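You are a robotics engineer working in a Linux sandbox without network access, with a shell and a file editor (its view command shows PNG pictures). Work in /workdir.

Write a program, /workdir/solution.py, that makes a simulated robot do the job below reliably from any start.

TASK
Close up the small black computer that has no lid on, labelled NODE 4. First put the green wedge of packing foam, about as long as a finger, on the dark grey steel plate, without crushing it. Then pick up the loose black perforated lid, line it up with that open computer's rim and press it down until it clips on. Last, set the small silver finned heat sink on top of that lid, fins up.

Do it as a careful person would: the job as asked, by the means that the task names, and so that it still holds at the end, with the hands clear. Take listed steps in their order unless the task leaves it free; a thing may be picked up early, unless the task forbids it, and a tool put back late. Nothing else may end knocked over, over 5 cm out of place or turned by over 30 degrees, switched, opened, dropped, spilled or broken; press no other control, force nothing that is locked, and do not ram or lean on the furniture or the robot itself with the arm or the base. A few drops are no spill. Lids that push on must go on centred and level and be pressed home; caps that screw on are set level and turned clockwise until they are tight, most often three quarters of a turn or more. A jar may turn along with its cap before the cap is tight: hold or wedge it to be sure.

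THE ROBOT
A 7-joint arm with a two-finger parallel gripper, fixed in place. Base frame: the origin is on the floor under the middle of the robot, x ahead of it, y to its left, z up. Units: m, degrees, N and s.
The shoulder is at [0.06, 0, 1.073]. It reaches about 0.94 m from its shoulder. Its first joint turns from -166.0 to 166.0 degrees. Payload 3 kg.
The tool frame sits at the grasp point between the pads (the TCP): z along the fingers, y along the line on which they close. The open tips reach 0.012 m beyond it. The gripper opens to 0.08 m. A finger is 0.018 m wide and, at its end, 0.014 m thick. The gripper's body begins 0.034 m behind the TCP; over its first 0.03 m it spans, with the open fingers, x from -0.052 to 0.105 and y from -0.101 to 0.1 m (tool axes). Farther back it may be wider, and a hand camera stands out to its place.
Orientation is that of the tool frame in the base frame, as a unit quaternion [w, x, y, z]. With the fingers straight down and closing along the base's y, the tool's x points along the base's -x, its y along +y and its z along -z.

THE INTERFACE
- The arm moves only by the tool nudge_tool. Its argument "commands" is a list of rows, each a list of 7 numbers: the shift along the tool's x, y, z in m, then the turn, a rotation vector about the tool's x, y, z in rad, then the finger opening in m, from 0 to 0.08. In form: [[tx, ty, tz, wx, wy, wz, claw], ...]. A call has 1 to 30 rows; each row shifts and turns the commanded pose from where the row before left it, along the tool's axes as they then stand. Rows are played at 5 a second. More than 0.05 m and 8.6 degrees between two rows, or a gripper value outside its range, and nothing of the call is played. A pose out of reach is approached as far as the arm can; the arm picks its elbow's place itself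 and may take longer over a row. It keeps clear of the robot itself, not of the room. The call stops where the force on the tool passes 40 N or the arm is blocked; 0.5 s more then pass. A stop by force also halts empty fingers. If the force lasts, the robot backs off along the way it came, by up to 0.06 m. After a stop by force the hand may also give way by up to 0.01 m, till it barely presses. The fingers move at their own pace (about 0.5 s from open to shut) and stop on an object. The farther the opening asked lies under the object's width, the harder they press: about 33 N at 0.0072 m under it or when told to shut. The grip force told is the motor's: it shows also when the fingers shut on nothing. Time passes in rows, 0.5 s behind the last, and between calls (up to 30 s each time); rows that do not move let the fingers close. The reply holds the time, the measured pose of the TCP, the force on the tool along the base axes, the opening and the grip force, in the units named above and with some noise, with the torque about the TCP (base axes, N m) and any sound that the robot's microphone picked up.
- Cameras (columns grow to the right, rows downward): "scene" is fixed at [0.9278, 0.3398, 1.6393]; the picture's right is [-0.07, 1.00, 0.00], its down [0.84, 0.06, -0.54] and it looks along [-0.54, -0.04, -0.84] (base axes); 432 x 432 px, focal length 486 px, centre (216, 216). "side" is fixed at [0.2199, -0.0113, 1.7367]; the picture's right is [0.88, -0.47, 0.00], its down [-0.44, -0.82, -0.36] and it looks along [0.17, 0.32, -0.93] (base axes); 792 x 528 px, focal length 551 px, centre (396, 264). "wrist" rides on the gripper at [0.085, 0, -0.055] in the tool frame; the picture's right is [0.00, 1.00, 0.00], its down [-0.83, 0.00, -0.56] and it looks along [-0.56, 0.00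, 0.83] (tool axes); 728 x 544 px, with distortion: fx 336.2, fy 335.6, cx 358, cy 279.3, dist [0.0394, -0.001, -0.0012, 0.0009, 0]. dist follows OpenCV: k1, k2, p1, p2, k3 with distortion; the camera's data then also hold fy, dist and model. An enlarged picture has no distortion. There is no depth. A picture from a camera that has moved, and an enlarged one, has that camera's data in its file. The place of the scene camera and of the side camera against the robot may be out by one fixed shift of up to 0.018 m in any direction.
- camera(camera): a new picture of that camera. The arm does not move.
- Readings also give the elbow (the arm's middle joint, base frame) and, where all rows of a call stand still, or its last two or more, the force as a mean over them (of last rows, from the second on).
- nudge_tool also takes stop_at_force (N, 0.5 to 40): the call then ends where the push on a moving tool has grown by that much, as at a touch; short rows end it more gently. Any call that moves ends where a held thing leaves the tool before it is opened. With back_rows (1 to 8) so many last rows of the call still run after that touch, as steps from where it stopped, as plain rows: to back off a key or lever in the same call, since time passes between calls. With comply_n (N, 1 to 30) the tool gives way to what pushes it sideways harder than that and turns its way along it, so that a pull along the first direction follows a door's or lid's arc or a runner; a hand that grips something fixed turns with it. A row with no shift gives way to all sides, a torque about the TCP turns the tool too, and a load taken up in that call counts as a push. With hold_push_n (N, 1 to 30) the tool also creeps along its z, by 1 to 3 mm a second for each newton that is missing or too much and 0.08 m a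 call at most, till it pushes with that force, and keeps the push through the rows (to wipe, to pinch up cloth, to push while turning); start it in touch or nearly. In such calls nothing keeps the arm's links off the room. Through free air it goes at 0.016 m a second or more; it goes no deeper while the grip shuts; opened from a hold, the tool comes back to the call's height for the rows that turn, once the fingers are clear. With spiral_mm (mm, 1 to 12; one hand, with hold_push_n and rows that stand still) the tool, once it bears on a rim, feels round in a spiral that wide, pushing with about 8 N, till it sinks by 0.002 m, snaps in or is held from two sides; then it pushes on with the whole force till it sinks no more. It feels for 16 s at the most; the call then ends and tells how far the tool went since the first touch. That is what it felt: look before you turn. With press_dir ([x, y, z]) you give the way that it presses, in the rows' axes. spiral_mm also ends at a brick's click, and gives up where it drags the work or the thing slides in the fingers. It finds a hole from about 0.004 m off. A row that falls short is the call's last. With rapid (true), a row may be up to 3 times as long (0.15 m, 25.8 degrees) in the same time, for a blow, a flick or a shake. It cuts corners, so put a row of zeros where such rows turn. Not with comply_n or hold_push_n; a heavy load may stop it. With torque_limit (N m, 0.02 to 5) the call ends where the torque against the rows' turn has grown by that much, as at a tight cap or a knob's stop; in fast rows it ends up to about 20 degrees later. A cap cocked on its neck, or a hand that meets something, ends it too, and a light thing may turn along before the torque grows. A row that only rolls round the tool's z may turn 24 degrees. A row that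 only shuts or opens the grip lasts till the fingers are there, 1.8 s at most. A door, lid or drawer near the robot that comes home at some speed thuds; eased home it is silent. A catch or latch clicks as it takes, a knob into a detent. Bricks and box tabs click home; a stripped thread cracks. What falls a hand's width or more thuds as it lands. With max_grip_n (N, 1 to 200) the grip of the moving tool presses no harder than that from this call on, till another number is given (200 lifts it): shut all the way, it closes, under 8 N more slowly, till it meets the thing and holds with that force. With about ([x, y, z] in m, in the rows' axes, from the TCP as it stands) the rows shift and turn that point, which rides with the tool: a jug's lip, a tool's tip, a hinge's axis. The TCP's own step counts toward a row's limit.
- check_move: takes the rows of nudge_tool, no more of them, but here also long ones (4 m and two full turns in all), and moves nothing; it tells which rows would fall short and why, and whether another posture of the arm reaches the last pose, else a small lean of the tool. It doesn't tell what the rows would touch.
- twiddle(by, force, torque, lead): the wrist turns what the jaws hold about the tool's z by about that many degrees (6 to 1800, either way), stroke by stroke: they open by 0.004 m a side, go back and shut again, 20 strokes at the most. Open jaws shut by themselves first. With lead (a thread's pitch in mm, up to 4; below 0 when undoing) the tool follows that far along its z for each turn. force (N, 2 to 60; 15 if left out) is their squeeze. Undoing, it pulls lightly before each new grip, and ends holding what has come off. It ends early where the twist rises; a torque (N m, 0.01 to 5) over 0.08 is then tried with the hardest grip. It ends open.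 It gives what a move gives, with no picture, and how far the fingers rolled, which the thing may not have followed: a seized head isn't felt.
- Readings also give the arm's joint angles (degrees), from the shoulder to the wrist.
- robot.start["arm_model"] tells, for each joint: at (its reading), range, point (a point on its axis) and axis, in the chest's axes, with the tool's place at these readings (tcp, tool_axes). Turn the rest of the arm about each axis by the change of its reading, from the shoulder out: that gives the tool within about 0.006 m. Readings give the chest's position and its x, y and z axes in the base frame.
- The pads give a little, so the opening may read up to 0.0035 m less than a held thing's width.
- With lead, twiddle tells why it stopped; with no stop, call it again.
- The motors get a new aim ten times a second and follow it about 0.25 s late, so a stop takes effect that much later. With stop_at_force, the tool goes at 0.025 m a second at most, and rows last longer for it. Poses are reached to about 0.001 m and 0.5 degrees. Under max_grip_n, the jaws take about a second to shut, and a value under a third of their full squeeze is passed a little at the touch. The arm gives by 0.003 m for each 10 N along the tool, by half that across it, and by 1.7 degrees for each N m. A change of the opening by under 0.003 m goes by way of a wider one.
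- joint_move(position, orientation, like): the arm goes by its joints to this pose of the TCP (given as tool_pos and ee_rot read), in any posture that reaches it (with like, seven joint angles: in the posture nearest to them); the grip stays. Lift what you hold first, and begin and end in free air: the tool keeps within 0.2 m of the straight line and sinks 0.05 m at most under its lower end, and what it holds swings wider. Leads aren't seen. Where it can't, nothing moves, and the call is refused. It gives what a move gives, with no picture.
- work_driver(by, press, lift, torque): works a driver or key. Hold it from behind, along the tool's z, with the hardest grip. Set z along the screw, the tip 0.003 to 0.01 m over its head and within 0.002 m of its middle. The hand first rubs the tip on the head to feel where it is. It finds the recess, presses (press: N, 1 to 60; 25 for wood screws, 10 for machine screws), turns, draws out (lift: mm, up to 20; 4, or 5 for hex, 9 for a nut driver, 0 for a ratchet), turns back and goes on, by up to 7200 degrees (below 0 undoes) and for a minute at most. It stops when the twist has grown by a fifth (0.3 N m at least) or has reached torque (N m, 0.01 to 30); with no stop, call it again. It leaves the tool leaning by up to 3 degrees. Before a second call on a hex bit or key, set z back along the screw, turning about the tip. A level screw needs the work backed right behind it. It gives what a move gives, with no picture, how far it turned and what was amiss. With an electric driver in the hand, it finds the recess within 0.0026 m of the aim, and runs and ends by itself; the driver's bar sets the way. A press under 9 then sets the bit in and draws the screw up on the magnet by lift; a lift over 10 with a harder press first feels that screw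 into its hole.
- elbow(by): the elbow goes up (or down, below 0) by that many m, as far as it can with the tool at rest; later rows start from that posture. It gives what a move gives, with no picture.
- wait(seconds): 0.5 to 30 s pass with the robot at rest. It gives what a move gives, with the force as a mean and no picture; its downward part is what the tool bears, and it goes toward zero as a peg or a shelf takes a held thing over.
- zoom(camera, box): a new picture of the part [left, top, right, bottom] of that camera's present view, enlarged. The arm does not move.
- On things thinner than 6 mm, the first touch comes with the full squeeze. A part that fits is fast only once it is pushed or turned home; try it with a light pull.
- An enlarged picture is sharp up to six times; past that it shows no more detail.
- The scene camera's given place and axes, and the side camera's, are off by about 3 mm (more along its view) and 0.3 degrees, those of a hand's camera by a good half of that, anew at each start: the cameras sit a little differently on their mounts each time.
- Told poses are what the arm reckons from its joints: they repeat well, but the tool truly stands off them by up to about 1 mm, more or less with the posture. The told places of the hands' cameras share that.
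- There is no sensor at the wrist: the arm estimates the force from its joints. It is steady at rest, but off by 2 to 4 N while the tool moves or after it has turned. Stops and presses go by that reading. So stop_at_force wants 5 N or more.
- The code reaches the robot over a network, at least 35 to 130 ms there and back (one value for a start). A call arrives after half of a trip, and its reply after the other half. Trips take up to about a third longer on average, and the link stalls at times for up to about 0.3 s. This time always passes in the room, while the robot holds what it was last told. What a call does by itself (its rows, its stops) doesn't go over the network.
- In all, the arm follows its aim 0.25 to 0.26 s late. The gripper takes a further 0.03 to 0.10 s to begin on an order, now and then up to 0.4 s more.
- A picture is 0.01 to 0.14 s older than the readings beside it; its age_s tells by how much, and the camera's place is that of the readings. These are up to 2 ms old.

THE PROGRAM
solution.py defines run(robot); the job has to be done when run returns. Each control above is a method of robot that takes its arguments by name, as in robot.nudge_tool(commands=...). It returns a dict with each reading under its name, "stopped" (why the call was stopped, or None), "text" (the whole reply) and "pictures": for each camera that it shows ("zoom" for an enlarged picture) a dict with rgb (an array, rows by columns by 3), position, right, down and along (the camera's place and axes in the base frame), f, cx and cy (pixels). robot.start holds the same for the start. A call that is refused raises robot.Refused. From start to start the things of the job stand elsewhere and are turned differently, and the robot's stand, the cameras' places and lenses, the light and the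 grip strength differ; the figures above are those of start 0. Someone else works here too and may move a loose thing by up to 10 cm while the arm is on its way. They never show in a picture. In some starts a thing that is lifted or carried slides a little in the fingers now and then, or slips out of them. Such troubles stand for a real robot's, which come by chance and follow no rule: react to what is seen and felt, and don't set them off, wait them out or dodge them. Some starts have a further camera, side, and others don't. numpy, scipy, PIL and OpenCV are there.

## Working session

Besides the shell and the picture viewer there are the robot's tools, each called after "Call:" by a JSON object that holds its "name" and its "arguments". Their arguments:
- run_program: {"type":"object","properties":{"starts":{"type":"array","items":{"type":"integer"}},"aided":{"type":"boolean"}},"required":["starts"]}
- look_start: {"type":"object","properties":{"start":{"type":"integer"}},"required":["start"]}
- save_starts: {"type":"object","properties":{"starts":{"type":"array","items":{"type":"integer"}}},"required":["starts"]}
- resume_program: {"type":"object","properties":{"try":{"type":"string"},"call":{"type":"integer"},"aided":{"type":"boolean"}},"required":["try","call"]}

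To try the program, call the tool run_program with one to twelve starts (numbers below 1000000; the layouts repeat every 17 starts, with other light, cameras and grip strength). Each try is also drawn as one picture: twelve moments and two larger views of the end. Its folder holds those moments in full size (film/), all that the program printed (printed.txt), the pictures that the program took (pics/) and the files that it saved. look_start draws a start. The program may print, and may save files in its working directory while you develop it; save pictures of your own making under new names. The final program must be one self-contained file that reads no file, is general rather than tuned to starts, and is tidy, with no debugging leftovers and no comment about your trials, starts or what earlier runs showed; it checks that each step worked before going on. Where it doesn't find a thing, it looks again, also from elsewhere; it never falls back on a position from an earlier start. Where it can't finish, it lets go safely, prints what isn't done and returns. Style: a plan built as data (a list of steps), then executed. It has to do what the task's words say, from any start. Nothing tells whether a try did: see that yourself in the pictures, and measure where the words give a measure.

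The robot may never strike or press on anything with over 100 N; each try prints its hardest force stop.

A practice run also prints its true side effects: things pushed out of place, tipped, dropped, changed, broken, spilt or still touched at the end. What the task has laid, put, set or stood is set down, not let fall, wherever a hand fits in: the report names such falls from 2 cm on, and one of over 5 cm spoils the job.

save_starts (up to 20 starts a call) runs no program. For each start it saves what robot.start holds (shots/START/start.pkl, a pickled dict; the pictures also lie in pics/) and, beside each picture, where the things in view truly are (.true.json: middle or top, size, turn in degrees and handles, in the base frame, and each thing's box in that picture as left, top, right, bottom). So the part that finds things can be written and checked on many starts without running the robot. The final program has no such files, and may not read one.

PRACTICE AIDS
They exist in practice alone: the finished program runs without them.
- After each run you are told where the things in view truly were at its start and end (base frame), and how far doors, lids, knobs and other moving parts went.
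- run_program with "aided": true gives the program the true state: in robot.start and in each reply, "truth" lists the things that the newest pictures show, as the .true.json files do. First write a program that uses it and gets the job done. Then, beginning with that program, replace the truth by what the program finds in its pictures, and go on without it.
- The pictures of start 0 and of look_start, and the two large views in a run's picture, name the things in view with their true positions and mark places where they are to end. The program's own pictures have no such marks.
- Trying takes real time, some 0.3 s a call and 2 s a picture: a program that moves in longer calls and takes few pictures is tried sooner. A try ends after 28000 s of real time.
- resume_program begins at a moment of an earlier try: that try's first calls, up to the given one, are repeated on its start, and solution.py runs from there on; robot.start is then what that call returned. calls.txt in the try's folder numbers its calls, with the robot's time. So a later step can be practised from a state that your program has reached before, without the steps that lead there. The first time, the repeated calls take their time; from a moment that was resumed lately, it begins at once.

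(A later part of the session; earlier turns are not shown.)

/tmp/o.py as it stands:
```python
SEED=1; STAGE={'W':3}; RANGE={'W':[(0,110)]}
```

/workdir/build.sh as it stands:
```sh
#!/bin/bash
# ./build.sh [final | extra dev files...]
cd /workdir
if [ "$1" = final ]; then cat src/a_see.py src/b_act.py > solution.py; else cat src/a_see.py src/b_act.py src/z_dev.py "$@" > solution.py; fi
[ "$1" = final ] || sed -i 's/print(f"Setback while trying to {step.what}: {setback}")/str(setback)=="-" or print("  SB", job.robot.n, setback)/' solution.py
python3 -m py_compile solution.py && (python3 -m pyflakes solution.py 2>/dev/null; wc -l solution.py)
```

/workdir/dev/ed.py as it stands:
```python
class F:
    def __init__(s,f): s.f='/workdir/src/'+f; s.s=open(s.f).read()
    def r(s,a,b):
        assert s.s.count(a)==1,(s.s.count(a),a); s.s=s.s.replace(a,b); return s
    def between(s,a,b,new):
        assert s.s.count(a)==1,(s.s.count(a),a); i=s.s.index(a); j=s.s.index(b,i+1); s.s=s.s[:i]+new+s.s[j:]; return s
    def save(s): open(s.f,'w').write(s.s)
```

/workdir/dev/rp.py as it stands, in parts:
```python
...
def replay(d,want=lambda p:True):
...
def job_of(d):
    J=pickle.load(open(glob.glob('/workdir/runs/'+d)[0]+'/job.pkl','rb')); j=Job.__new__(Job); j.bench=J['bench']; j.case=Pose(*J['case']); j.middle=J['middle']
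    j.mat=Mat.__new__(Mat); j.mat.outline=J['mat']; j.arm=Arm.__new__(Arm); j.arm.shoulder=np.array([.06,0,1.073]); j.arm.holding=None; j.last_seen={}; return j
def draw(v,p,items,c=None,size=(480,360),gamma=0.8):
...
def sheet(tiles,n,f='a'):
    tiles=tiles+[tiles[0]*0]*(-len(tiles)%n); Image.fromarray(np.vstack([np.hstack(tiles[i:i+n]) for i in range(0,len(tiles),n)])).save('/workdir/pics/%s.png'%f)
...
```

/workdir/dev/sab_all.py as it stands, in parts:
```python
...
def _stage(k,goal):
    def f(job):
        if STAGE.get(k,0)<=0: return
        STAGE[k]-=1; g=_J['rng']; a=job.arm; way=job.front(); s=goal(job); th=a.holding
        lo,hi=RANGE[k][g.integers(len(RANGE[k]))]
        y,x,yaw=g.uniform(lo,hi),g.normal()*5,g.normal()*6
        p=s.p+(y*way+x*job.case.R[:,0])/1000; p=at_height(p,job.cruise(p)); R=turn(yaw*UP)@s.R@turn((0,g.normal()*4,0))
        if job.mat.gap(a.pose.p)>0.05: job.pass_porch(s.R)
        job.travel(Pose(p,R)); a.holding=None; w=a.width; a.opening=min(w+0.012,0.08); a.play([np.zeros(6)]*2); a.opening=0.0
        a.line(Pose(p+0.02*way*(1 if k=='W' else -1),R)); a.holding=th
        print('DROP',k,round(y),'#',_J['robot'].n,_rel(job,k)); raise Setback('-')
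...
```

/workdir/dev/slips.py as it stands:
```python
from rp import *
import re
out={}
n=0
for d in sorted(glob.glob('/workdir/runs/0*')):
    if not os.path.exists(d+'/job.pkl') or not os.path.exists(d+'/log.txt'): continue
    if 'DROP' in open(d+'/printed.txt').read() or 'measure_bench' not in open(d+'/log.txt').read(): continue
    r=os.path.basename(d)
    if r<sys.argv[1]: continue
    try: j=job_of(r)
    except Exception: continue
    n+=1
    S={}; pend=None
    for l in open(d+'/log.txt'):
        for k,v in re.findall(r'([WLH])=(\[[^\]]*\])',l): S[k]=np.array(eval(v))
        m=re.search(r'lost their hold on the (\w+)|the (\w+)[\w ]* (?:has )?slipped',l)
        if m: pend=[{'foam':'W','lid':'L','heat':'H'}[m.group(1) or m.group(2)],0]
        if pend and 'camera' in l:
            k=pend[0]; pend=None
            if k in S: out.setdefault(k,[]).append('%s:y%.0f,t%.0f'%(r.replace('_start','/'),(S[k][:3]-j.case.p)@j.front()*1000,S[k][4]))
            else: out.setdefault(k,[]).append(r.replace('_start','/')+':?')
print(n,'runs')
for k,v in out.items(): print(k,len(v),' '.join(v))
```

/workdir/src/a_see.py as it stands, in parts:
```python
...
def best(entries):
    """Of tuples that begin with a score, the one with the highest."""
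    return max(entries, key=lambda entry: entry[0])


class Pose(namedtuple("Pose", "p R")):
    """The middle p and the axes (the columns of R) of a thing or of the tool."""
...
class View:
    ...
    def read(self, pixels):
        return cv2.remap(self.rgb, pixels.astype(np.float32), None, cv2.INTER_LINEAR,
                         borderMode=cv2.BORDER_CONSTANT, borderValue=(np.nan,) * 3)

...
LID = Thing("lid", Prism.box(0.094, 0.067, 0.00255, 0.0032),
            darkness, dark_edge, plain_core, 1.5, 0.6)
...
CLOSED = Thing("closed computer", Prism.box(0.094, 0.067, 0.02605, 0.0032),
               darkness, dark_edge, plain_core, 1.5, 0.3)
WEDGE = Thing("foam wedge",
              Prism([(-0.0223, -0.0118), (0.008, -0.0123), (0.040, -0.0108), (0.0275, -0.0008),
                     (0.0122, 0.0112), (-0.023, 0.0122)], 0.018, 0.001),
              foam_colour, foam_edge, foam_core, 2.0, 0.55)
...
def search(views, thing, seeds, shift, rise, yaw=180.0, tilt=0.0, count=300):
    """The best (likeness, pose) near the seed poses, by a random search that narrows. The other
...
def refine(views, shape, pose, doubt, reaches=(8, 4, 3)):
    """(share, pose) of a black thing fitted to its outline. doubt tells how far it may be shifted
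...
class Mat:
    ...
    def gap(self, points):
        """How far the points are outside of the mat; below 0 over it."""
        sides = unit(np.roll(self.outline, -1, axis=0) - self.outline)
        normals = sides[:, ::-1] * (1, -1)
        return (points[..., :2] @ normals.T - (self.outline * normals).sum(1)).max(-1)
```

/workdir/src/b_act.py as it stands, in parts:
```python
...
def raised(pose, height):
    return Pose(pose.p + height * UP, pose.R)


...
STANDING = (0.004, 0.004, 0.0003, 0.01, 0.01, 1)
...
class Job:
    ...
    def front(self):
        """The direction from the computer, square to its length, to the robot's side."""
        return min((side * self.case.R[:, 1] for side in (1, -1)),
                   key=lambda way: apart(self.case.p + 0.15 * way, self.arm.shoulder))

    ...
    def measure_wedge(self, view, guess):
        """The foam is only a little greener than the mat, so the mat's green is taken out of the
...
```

```bash
cd /workdir; (cd dev; python3 slips.py 052); dev/lg 052_start505 | grep -e snap -e pop -e 'closed' -e '!!' -A1 | grep -v -e '^--' -e '==' | cut -c1-170 | tail -16; for s in 504 508; do echo == $s; dev/lg 052_start$s | awk '/pick_sink/{f=1} f' | grep -e spot_sink -e measure_sink -e "'s" | awk '/spot_sink/{split($3,a,","); printf "%s ", substr(a[1],3,3); next} /zoom/{next} {print ""; print}' | grep -v '^$' | cut -c1-160; done; for s in 504 512; do dev/lg 052_start$s | grep 'commanded pose is now' | cut -c1-170; done
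```

```text
12 runs
H 4 052/503:y302,t0 052/506:y186,t0 052/507:y202,t0 052/509:y433,t0
W 4 052/505:y279,t0 052/506:y195,t0 052/506:y279,t0 052/506:y407,t0
L 5 052/505:y280,t0 052/505:y2,t0 052/506:y278,t0 052/506:y0,t0 052/512:y259,t0
!! Setback('the fingers lost their hold on the foam wedge')
!! Setback('the fingers lost their hold on the lid')
!! Setback('the fingers lost their hold on the lid')
 #108 158.5 2 [0.318,0.7593,0.8403] F [-0.6,1.3,0.7] w 0.0799 0.1 snap C=[0.318,0.762,0.817,177.0,0.0] L=[0.318,0.761,0.83,-3.0,0.0]
 #109 159.5 2 [0.3179,0.7597,0.8584] F [-2.3,1.2,0.1] w 0.0799 0.0 
search closed computer -> [0.5746,([0.3195 0.7625 0.818 ] yaw 177.3 tilt 0.0)]
refine -> [0.8889,([0.3193 0.7621 0.8182] yaw 177.3 tilt 0.0)]
search closed computer -> [0.4602,([0.3137 0.7623 0.818 ] yaw 176.7 tilt 0.0)]
refine -> [0.5397,([0.3133 0.7622 0.818 ] yaw 177.2 tilt 0.0)]
!! Setback('the computer is not to be seen with its lid flush')
search closed computer -> [0.5028,([0.3192 0.7619 0.818 ] yaw 176.9 tilt 0.0)]
refine -> [0.8507,([0.3193 0.7622 0.8182] yaw 177.3 tilt 0.0)]
== 504
 #68 'scene'}
.37 .37 .26 .31 .54 .38 .28 .40 .39 .36 .39 .48 .31 .24 .41 .41 .32 .39 .27 .39 .34 .24 .34 .28 .35 .45 .33 
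measure_sink -> None
.31 .42 .31 
measure_sink -> None
 #97 'side'}
.77 .79 
measure_sink -> ([ 0.2829 -0.4888 0.785 ] yaw 137.0 tilt 0.0)
.68 
measure_sink -> ([ 0.2824 -0.4901 0.785 ] yaw 137.0 tilt 0.0)
.36 .32 .83 
measure_sink -> ([ 0.3806 -0.7125 0.8364] yaw 177.0 tilt 0.0)
== 508
 #65 'scene'}
.33 .37 .38 .29 .30 .35 .37 .30 .17 .27 .25 .29 .39 .24 .34 .33 .23 .31 .41 .33 .20 .38 .21 .34 
 #90 'side'}
.44 .43 .40 .34 .42 .37 .34 .32 .39 .40 .39 .40 .43 .37 .45 .38 .48 .44 .51 .41 .35 .21 .25 .48 .48 .28 .35 
measure_sink -> None
.44 .32 .32 
measure_sink -> None
.61 .46 .37 
measure_sink -> ([0.5801 0.3763 0.788 ] yaw 176.0 tilt 0.0)
.79 .32 .32 
measure_sink -> ([0.5376 0.4253 0.788 ] yaw 154.0 tilt 0.0)
.67 
measure_sink -> ([0.5222 0.4471 0.788 ] yaw 153.0 tilt 0.0)
.62 
measure_sink -> ([0.5195 0.4486 0.788 ] yaw 154.0 tilt 0.0)
.37 .45 .81 
measure_sink -> ([0.7118 0.3374 0.8364] yaw 87.0 tilt 0.0)
 #43 66.6 14 S6 [0.35,-0.4305,0.7922] F [1.8,0.6,-1.6] w 0.0799 0.0 ); the commanded pose is now the measured one 
 #29 44.8 2 [0.3586,-0.0483,0.7971] F [2.1,-1.8,1.4] w 0.0413 0.1 ); the commanded pose is now the measured one 
```

```bash
cd /workdir && python3 - <<'E'
import glob,re,os
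n=0
for d in sorted(glob.glob('runs/03[45]_*')+glob.glob('runs/04[3-5]_*')+glob.glob('runs/052_*')):
    if not os.path.exists(d+'/log.txt'): continue
    n+=1; L=open(d+'/log.txt').read().split('\n'); step=''; prev=''
    for l in L:
        if l.startswith('=='): step=l[3:]
        if l.startswith('  #') and '); the commanded pose is now' in l:
            f=lambda l: re.sub(r' q \[.*','',l).replace('nudge','').replace("'stop_at_force': ",'S').strip()
            print(d[5:],step,f(l)[:110],'| prev',' '.join(f(prev).split()[2:4]), 'TOUCH' if 'as far along' in prev else '')
        if l.startswith('  #'): prev=l
print(n)
E
```

```text
035_start103 pick_lid #41 60.3  1 {'max_grip_n': 200} [0.4298, 0.3001, 0.7919] F [-0.9, -0.1, -2.3] w 0.0659 33.1 | prev 14 {S6} TOUCH
044_start212 pick_wedge #42 64.4  1 {'max_grip_n': 3} [0.2356, -0.3907, 0.7967] F [-0.2, -0.4, -1.1] w 0.0225 16.1 | prev 2 [0.2354, 
052_start504 pick_lid #43 66.6  14 {S6} [0.35, -0.4305, 0.7922] F [1.8, 0.6, -1.6] w 0.0799 0.0 | prev 7 {S6} 
052_start512 lay_wedge #29 44.8  2  [0.3586, -0.0483, 0.7971] F [2.1, -1.8, 1.4] w 0.0413 0.1 | prev 16 {S6} 
43
```

```bash
cd /workdir/dev && cat > /tmp/e.py <<'E'
from ed import F
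f=F('b_act.py')
f.r('''        score, box = search([view], CLOSED, [raised(self.case, LID.shape.height / 2)], 0.03, 0.0, yaw=10)
        share, box = refine([view], CLOSED.shape, box, STANDING)
''','''        expected = raised(self.case, LID.shape.height / 2)
        score, found = search([view], CLOSED, [expected], 0.03, 0.0, yaw=10)
        share, box = best(refine([view], CLOSED.shape, seed, STANDING) for seed in (expected, found))
''')
f.save()
E
python3 - < /tmp/e.py; cd ..; sed -i 's/g.normal()\*5,g.normal()\*6/g.normal()*5,g.normal()*(25 if k=="H" else 6)/' dev/sab_all.py; echo "SEED=2; STAGE={'L':2,'H':2,'W':1}; RANGE={'L':[(5,45),(45,115)],'H':[(56,62),(97,130)],'W':[(0,110)]}" > /tmp/o.py; ./build.sh /tmp/o.py dev/sab_all.py
```

```text
1600 solution.py
```

Call:
{"name": "run_program", "arguments": {"starts": [421,422,423,424,425,426], "aided": true}}

```text
start 421: the program ran to its end; ended at 490 s after 301 calls; force stops 0; side effects: none; picture: runs/053_start421/film.png
truly, at the start (base frame, m): foam wedge middle [0.746, 0.34, 0.835], turned -91.0 degrees; steel plate middle [0.36, 0.045, 0.782], turned 139.0 degrees; studded computer middle [0.76, 0.333, 0.817], turned 87.0 degrees; heat sink middle [0.493, 0.588, 0.785], turned 90.0 degrees; black computer lid middle [0.48, 0.3, 0.782], turned -90.0 degrees; torn card scrap middle [0.808, 0.096, 0.783], its own corners [[0.802, 0.134, 0.783], [0.771, 0.09, 0.791], [0.819, 0.061, 0.786], [0.848, 0.104, 0.784]], 100% lying open
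truly, at the end (base frame, m): foam wedge middle [0.357, 0.068, 0.794], turned 155.0 degrees; steel plate middle [0.36, 0.045, 0.782], turned 139.0 degrees; studded computer middle [0.761, 0.332, 0.817], turned 87.0 degrees; heat sink middle [0.761, 0.328, 0.838], turned 87.0 degrees; black computer lid middle [0.761, 0.332, 0.831], turned -93.0 degrees; router power plug middle [0.723, 0.41, 0.813], turned -92.0 degrees
truly, parts that move: node 4 power button slides from 0 (shut) to 1 (open) mm: -0 at the start, -0 to -0 on the way, -0 at the end; node 2 cooling fan turns from 0 (shut) to 360 (open) degrees: -0 at the start, -0 to -0 on the way, -0 at the end; router reset button slides from 0 (shut) to 1 (open) mm: -0 at the start, -0 to -0 on the way, -0 at the end; node 3 power button slides from 0 (shut) to 1 (open) mm: -0 at the start, -0 to -0 on the way, -0 at the end
DROP W 93 # 26 (x-6 y109 z0.798 yaw20 tilt90)
  SB 42 the foam wedge lay where the fingers could not get round it
  SB 56 the foam wedge lay where the fingers could not get round it
The foam wedge is on the plate, but may not be the same way up as it was.
  SB 155 the fingers lost their hold on the lid
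DROP L 29 # 175 (x5 y29 z0.830 yaw1 tilt0)
  SB 254 the fingers lost their hold on the heat sink
DROP H 106 # 274 (x-1 y108 z0.785 yaw-60 tilt0)
Done: the wedge is on the plate, the lid is clipped on and the heat sink stands on it.
clock 487.0 calls 299 bench 0.7801 lens [-1.0522 -0.7514  2.2835]

start 422: the program ran to its end; ended at 548 s after 325 calls; force stops 0; side effects: none; picture: runs/053_start422/film.png
truly, at the start (base frame, m): foam wedge middle [0.696, 0.34, 0.835], turned -91.0 degrees; steel plate middle [0.49, 0.022, 0.782], turned -90.0 degrees; studded computer middle [0.71, 0.333, 0.817], turned 87.0 degrees; heat sink middle [0.426, 0.208, 0.785], turned 4.0 degrees; black computer lid middle [0.43, 0.3, 0.782], turned -90.0 degrees; router power plug middle [0.672, 0.41, 0.813], turned -92.0 degrees
truly, at the end (base frame, m): foam wedge middle [0.515, 0.024, 0.794], turned -123.0 degrees; steel plate middle [0.49, 0.022, 0.782], turned -90.0 degrees; studded computer middle [0.709, 0.333, 0.817], turned 88.0 degrees; heat sink middle [0.709, 0.331, 0.838], turned 178.0 degrees; black computer lid middle [0.709, 0.333, 0.831], turned -92.0 degrees; router power plug middle [0.673, 0.41, 0.813], turned -92.0 degrees; mini router middle [0.711, 0.427, 0.817], turned -92.0 degrees; adapter lead plug middle [0.75, 0.296, 0.813], turned 88.0 degrees
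truly, parts that move: node 3 power button slides from 0 (shut) to 1 (open) mm: -0 at the start, -0 to -0 on the way, -0 at the end; node 2 cooling fan turns from 0 (shut) to 360 (open) degrees: -0 at the start, -0 to -0 on the way, -0 at the end; node 4 power button slides from 0 (shut) to 1 (open) mm: -0 at the start, -0 to -0 on the way, -0 at the end; router reset button slides from 0 (shut) to 1 (open) mm: -0 at the start, -0 to -0 on the way, -0 at the end
  SB 23 the fingers lost their hold on the foam wedge
  SB 40 the fingers lost their hold on the foam wedge
  SB 57 the foam wedge lay where the fingers could not get round it
  SB 70 the foam wedge lay where the fingers could not get round it
  SB 84 the foam wedge lay where the fingers could not get round it
  SB 98 the fingers lost their hold on the foam wedge
  SB 190 the fingers lost their hold on the lid
DROP L 29 # 210 (x10 y28 z0.830 yaw3 tilt0)
  SB 225 the fingers lost their hold on the lid
DROP H 56 # 279 (x7 y56 z0.810 yaw-70 tilt0)
DROP H 58 # 298 (x4 y57 z0.810 yaw2 tilt0)
Done: the wedge is on the plate, the lid is clipped on and the heat sink stands on it.
clock 545.1 calls 323 bench 0.7811 lens [ 0.386  -0.2306 -3.4764]

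start 423: the program ran to its end; ended at 368 s after 264 calls; force stops 0; side effects: none; picture: runs/053_start423/film.png
truly, at the start (base frame, m): foam wedge middle [0.696, 0.34, 0.835], turned -91.0 degrees; steel plate middle [0.466, -0.007, 0.782], turned -159.0 degrees; studded computer middle [0.71, 0.333, 0.817], turned 87.0 degrees; heat sink middle [0.578, 0.379, 0.785], turned -94.0 degrees; black computer lid middle [0.43, 0.3, 0.782], turned -90.0 degrees; router power plug middle [0.672, 0.41, 0.813], turned -92.0 degrees; adapter lead plug middle [0.751, 0.296, 0.813], turned 87.0 degrees; mini router middle [0.711, 0.427, 0.817], turned -92.0 degrees
truly, at the end (base frame, m): foam wedge middle [0.454, -0.007, 0.794], turned 170.0 degrees; steel plate middle [0.466, -0.007, 0.782], turned -159.0 degrees; studded computer middle [0.712, 0.333, 0.817], turned 87.0 degrees; heat sink middle [0.712, 0.331, 0.838], turned 177.0 degrees; black computer lid middle [0.712, 0.333, 0.831], turned -93.0 degrees; router power plug middle [0.673, 0.41, 0.813], turned -92.0 degrees; mini router middle [0.712, 0.427, 0.817], turned -92.0 degrees; adapter lead plug middle [0.753, 0.296, 0.813], turned 87.0 degrees
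truly, parts that move: node 2 cooling fan turns from 0 (shut) to 360 (open) degrees: -0 at the start, -0 to -0 on the way, -0 at the end; node 4 power button slides from 0 (shut) to 1 (open) mm: -0 at the start, -0 to -0 on the way, -0 at the end; router reset button slides from 0 (shut) to 1 (open) mm: -0 at the start, -0 to -0 on the way, -0 at the end; node 3 power button slides from 0 (shut) to 1 (open) mm: -0 at the start, -0 to -0 on the way, -0 at the end; power strip switch turns from -11 (shut) to 11 (open) degrees: -11 at the start, -11 to -11 on the way, -11 at the end; test key slides from 0 (shut) to 2 (open) mm: -0 at the start, -0 to -0 on the way, -0 at the end; copy key slides from 0 (shut) to 2 (open) mm: -0 at the start, -0 to -0 on the way, -0 at the end; compare key slides from 0 (shut) to 2 (open) mm: -0 at the start, -0 to -0 on the way, -0 at the end
DROP W 12 # 26 (x14 y15 z0.828 yaw15 tilt82)
DROP L 6 # 77 (x-5 y7 z0.830 yaw-4 tilt0)
DROP L 25 # 96 (x2 y25 z0.830 yaw-3 tilt0)
DROP H 59 # 204 (x2 y58 z0.810 yaw-69 tilt0)
  SB 221 the fingers lost their hold on the heat sink
  SB 237 the fingers lost their hold on the heat sink
Done: the wedge is on the plate, the lid is clipped on and the heat sink stands on it.
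clock 364.3 calls 262 bench 0.7806 lens [-0.5827  0.1967 -2.5671]

start 424: the program ran to its end; ended at 573 s after 338 calls; force stops 1, the hardest at 40 N; side effects: none; picture: runs/053_start424/film.png
truly, at the start (base frame, m): foam wedge middle [0.534, 0.591, 0.835], turned -46.0 degrees; steel plate middle [0.542, 0.123, 0.782], turned 42.0 degrees; studded computer middle [0.549, 0.596, 0.817], turned 132.0 degrees; heat sink middle [0.172, 0.393, 0.785], turned -114.0 degrees; black computer lid middle [0.375, 0.375, 0.782], turned -45.0 degrees
truly, at the end (base frame, m): foam wedge middle [0.557, 0.11, 0.794], turned -173.0 degrees; steel plate middle [0.542, 0.123, 0.782], turned 42.0 degrees; studded computer middle [0.55, 0.597, 0.817], turned 132.0 degrees; heat sink middle [0.553, 0.595, 0.838], turned 88.0 degrees; black computer lid middle [0.55, 0.597, 0.831], turned -48.0 degrees; router power plug middle [0.469, 0.624, 0.813], turned -47.0 degrees; mini router middle [0.484, 0.664, 0.817], turned -47.0 degrees
truly, parts that move: node 3 power button slides from 0 (shut) to 1 (open) mm: -0 at the start, -0 to -0 on the way, -0 at the end; node 2 cooling fan turns from 0 (shut) to 360 (open) degrees: -0 at the start, -0 to -0 on the way, -0 at the end; node 4 power button slides from 0 (shut) to 1 (open) mm: -0 at the start, -0 to -0 on the way, -0 at the end; router reset button slides from 0 (shut) to 1 (open) mm: -0 at the start, -0 to -0 on the way, -0 at the end
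DROP W 47 # 26 (x-4 y58 z0.823 yaw9 tilt90)
  SB 45 the foam wedge does not stay where it was seen
  SB 60 the foam wedge lay where the fingers could not get round it
  SB 73 the foam wedge lay where the fingers could not get round it
  SB 86 the foam wedge lay where the fingers could not get round it
  SB 99 the foam wedge lay where the fingers could not get round it
  SB 142 the fingers lost their hold on the lid
  drawn to (x6 y183 z0.782 yaw10 tilt0)
DROP L 62 # 180 (x-2 y114 z0.782 yaw1 tilt0)
  drawn to (x-2 y184 z0.782 yaw1 tilt0)
  SB 216 the fingers lost their hold on the lid
  drawn to (x5 y181 z0.782 yaw-0 tilt0)
DROP H 114 # 292 (x9 y115 z0.785 yaw82 tilt0)
DROP H 109 # 311 (x-6 y106 z0.785 yaw46 tilt0)
Done: the wedge is on the plate, the lid is clipped on and the heat sink stands on it.
clock 570.4 calls 336 bench 0.7815 lens [-0.9648 -0.5429  2.4641]

start 425: the program ran to its end; ended at 231 s after 238 calls; force stops 0; side effects: none; picture: runs/053_start425/film.png
truly, at the start (base frame, m): foam wedge middle [0.696, 0.34, 0.835], turned -91.0 degrees; steel plate middle [0.358, 0.086, 0.782], turned 50.0 degrees; studded computer middle [0.71, 0.333, 0.817], turned 87.0 degrees; heat sink middle [0.399, 0.565, 0.785], turned -3.0 degrees; black computer lid middle [0.43, 0.3, 0.782], turned -90.0 degrees
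truly, at the end (base frame, m): foam wedge middle [0.698, 0.339, 0.835], turned -92.0 degrees; steel plate middle [0.358, 0.086, 0.782], turned 50.0 degrees; studded computer middle [0.712, 0.331, 0.817], turned 86.0 degrees; heat sink middle [0.399, 0.565, 0.785], turned -3.0 degrees; black computer lid middle [0.43, 0.3, 0.782], turned -90.0 degrees; router power plug middle [0.672, 0.409, 0.813], turned -92.0 degrees; mini router middle [0.711, 0.427, 0.817], turned -92.0 degrees; adapter lead plug middle [0.752, 0.294, 0.813], turned 86.0 degrees
truly, parts that move: node 2 cooling fan turns from 0 (shut) to 360 (open) degrees: -0 at the start, -0 to -0 on the way, -0 at the end; node 4 power button slides from 0 (shut) to 1 (open) mm: -0 at the start, -0 to -0 on the way, -0 at the end; router reset button slides from 0 (shut) to 1 (open) mm: -0 at the start, -0 to -0 on the way, -0 at the end; node 3 power button slides from 0 (shut) to 1 (open) mm: -0 at the start, -0 to -0 on the way, -0 at the end; power strip switch turns from -11 (shut) to 11 (open) degrees: -11 at the start, -11 to -11 on the way, -11 at the end
  SB 29 the fingers missed the foam wedge
  SB 51 the fingers missed the foam wedge
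  SB 59 the hand does not get where it has to
  SB 65 the hand does not get where it has to
  SB 71 the hand does not get where it has to
  SB 77 the hand does not get where it has to
  SB 83 the hand does not get where it has to
  SB 89 the hand does not get where it has to
  SB 95 the hand does not get where it has to
  SB 101 the hand does not get where it has to
  SB 107 the hand does not get where it has to
  SB 113 the hand does not get where it has to
  SB 119 the hand does not get where it has to
  SB 125 the hand does not get where it has to
  SB 131 the hand does not get where it has to
  SB 137 the hand does not get where it has to
  SB 143 the hand does not get where it has to
  SB 149 the hand does not get where it has to
  SB 155 the hand does not get where it has to
  SB 161 the hand does not get where it has to
  SB 167 the hand does not get where it has to
  SB 173 the hand does not get where it has to
  SB 179 the hand does not get where it has to
  SB 185 the hand does not get where it has to
  SB 191 the hand does not get where it has to
  SB 197 the hand does not get where it has to
  SB 203 the hand does not get where it has to
  SB 209 the hand does not get where it has to
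  SB 215 the hand does not get where it has to
  SB 221 the hand does not get where it has to
  SB 227 the hand does not get where it has to
  SB 233 the hand does not get where it has to
Not done: put the foam wedge on the steel plate; clip the lid onto the open computer; see that the lid is on; set the heat sink on the lid, fins up; take the hand away.
clock 226.2 calls 236 bench 0.7780 lens [ 1.9045  1.4945 -1.4273]

start 426: the program ran to its end; ended at 691 s after 422 calls; force stops 0; side effects: none; picture: runs/053_start426/film.png
truly, at the start (base frame, m): foam wedge middle [0.696, 0.34, 0.835], turned -91.0 degrees; steel plate middle [0.384, 0.023, 0.782], turned -176.0 degrees; studded computer middle [0.71, 0.333, 0.817], turned 87.0 degrees; heat sink middle [0.543, 0.328, 0.785], turned 106.0 degrees; black computer lid middle [0.43, 0.3, 0.782], turned -90.0 degrees; router power plug middle [0.672, 0.41, 0.813], turned -92.0 degrees
truly, at the end (base frame, m): foam wedge middle [0.389, 0.018, 0.794], turned 150.0 degrees; steel plate middle [0.384, 0.023, 0.782], turned -177.0 degrees; studded computer middle [0.709, 0.333, 0.817], turned 88.0 degrees; heat sink middle [0.492, 0.334, 0.785], turned 88.0 degrees; black computer lid middle [0.558, 0.342, 0.782], turned -92.0 degrees; router power plug middle [0.672, 0.41, 0.813], turned -92.0 degrees; mini router middle [0.711, 0.427, 0.817], turned -92.0 degrees; adapter lead plug middle [0.75, 0.297, 0.813], turned 88.0 degrees
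truly, parts that move: node 4 power button slides from 0 (shut) to 1 (open) mm: -0 at the start, -0 to -0 on the way, -0 at the end; node 3 power button slides from 0 (shut) to 1 (open) mm: -0 at the start, -0 to -0 on the way, -0 at the end; node 2 cooling fan turns from 0 (shut) to 360 (open) degrees: -0 at the start, -0 to -0 on the way, -0 at the end; router reset button slides from 0 (shut) to 1 (open) mm: -0 at the start, -0 to -0 on the way, -0 at the end
DROP W 45 # 26 (x-7 y57 z0.823 yaw16 tilt90)
  SB 42 the foam wedge lay where the fingers could not get round it
  SB 56 the foam wedge lay where the fingers could not get round it
  SB 69 the foam wedge lay where the fingers could not get round it
  SB 82 the foam wedge lay where the fingers could not get round it
  SB 95 the foam wedge lay where the fingers could not get round it
DROP L 52 # 135 (x2 y121 z0.782 yaw-0 tilt0)
  drawn to (x3 y152 z0.782 yaw1 tilt0)
  SB 163 the fingers do not come down beside the lid
  SB 175 the fingers do not come down beside the lid
  SB 187 the fingers do not come down beside the lid
  SB 199 the fingers do not come down beside the lid
  SB 212 the fingers do not come down beside the lid
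  SB 224 the fingers do not come down beside the lid
  SB 236 the fingers do not come down beside the lid
  SB 248 the fingers do not come down beside the lid
  SB 260 the fingers do not come down beside the lid
  SB 272 the fingers do not come down beside the lid
  SB 284 the fingers do not come down beside the lid
  SB 296 the fingers do not come down beside the lid
  SB 308 the fingers do not come down beside the lid
  SB 321 the fingers do not come down beside the lid
  SB 333 the fingers do not come down beside the lid
  SB 345 the fingers do not come down beside the lid
  SB 357 the fingers do not come down beside the lid
  SB 369 the fingers do not come down beside the lid
  SB 381 the fingers do not come down beside the lid
  SB 393 the fingers do not come down beside the lid
  SB 405 the fingers do not come down beside the lid
  SB 417 the fingers do not come down beside the lid
Not done: clip the lid onto the open computer; see that the lid is on; set the heat sink on the lid, fins up; take the hand away.
clock 687.8 calls 420 bench 0.7809 lens [-2.8162 -0.7385 -0.8148]
```

```bash
cd /workdir && dev/lg 053_start425 | grep -v '^search foam' | sed 's/ F \[[^]]*\]//' | awk '/#66 /{exit} {print}' | grep -e measure -e search -e refine -e '!!' -e max_grip -e OOR -e surface | cut -c1-150; cat > /tmp/t.py <<'E'
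from rp import *
T=[]; r='053_start425'; j=job_of(r)
print([ (round(y,3),round(float(j.mat.gap(j.case.p+y*j.front())),3)) for y in (0,0.05,0.1)], j.mat.outline)
for p,v in list(replay(r,lambda p:p['n']<60 and p['cam']=='wrist' and 'pick_wedge' in p['tag']))[:8]:
    L=p['S']['W']; q=j.measure_wedge(v,Pose(L[:3],np.eye(3)))
    T.append(draw(v,p,[(WEDGE,q)],size=(420,314)))
print(p['cast'])
sheet(T[:8],4)
E
cd dev && python3 - < /tmp/t.py
```

```text
== measure_bench
surface_height -> [0.7780,0.9107]
== measure_case
search open computer -> [0.7267,([0.7092 0.3325 0.8181] yaw 87.6 tilt 0.0)]
search open computer -> [0.7209,([0.7098 0.3322 0.8172] yaw 87.6 tilt 0.0)]
refine -> [0.7451,([0.7099 0.3326 0.8168] yaw 87.3 tilt 0.0)]
measure_wedge -> ([0.7946 0.2352 0.7815] yaw 44.1 tilt 84.4)
measure_wedge -> None
measure_wedge -> ([0.852 0.2153 0.7848] yaw -5.1 tilt 1.8)
measure_wedge -> ([0.8657 0.2083 0.7888] yaw -4.2 tilt 76.0)
measure_wedge -> ([0.8596 0.2108 0.7903] yaw -7.3 tilt 80.0)
 #28 34.8 1 {'max_grip_n': 3} [0.86,0.2107,0.8188] w 0.0026 38.1 W=[0.697,0.34,0.835,-92.0,13.0] C=[0.711,0.332,0.817,87.0,0.0]
!! Setback('the fingers missed the foam wedge')
measure_wedge -> ([0.8331 0.2123 0.7903] yaw -3.9 tilt 84.0)
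measure_wedge -> ([0.8477 0.2103 0.785 ] yaw -2.6 tilt 85.2)
measure_wedge -> ([0.8694 0.2089 0.7856] yaw -5.5 tilt 85.8)
measure_wedge -> ([0.8607 0.2094 0.7865] yaw -5.3 tilt 81.3)
measure_wedge -> ([0.8464 0.2108 0.7855] yaw -2.2 tilt 85.0)
measure_wedge -> ([0.8554 0.2111 0.7889] yaw -4.5 tilt 82.6)
measure_wedge -> ([0.8511 0.2104 0.7867] yaw -7.1 tilt 81.2)
 #50 64.0 1 {'max_grip_n': 3} [0.8509,0.2101,0.8184] w 0.0034 4.0 W=[0.698,0.339,0.835,-92.0,13.0] C=[0.712,0.331,0.817,86.0,0.0]
!! Setback('the fingers missed the foam wedge')
measure_wedge -> ([0.9272 0.2075 0.785 ] yaw -2.1 tilt 88.9)
 #56 71.0 5 [0.8989,0.2093,0.864] w 0.0796 0.0 OOR
 #57 71.9 3 [0.9042,0.2074,0.8606] w 0.0796 0.1 OOR
 #58 72.6 3 [0.9056,0.2072,0.8591] w 0.0796 0.2 OOR
 #59 73.4 3 [0.9061,0.2065,0.8579] w 0.0796 0.0 OOR
!! Setback('the hand does not get where it has to')
 #62 76.4 2 [0.911,0.2063,0.8645] w 0.0796 0.1 OOR
 #63 77.2 3 [0.9127,0.2061,0.8661] w 0.0796 0.1 OOR
 #64 77.9 2 [0.9129,0.2066,0.8672] w 0.0796 0.0 OOR
 #65 78.7 2 [0.9134,0.206,0.8684] w 0.0796 0.0 OOR
!! Setback('the hand does not get where it has to')
[(0, -0.065), (0.05, -0.025), (0.1, 0.025)] [[0.79 0.3 ]
 [0.78 0.34]
 [0.78 0.35]
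 [0.76 0.37]
 [0.66 0.52]
 [0.64 0.52]
 [0.64 0.51]
 [0.64 0.48]
 [0.64 0.39]
 [0.63 0.23]
 [0.64 0.21]
 [0.65 0.21]
 [0.7  0.2 ]
 [0.74 0.2 ]
 [0.79 0.27]
 [0.79 0.28]]
-0.01001451164484024
```

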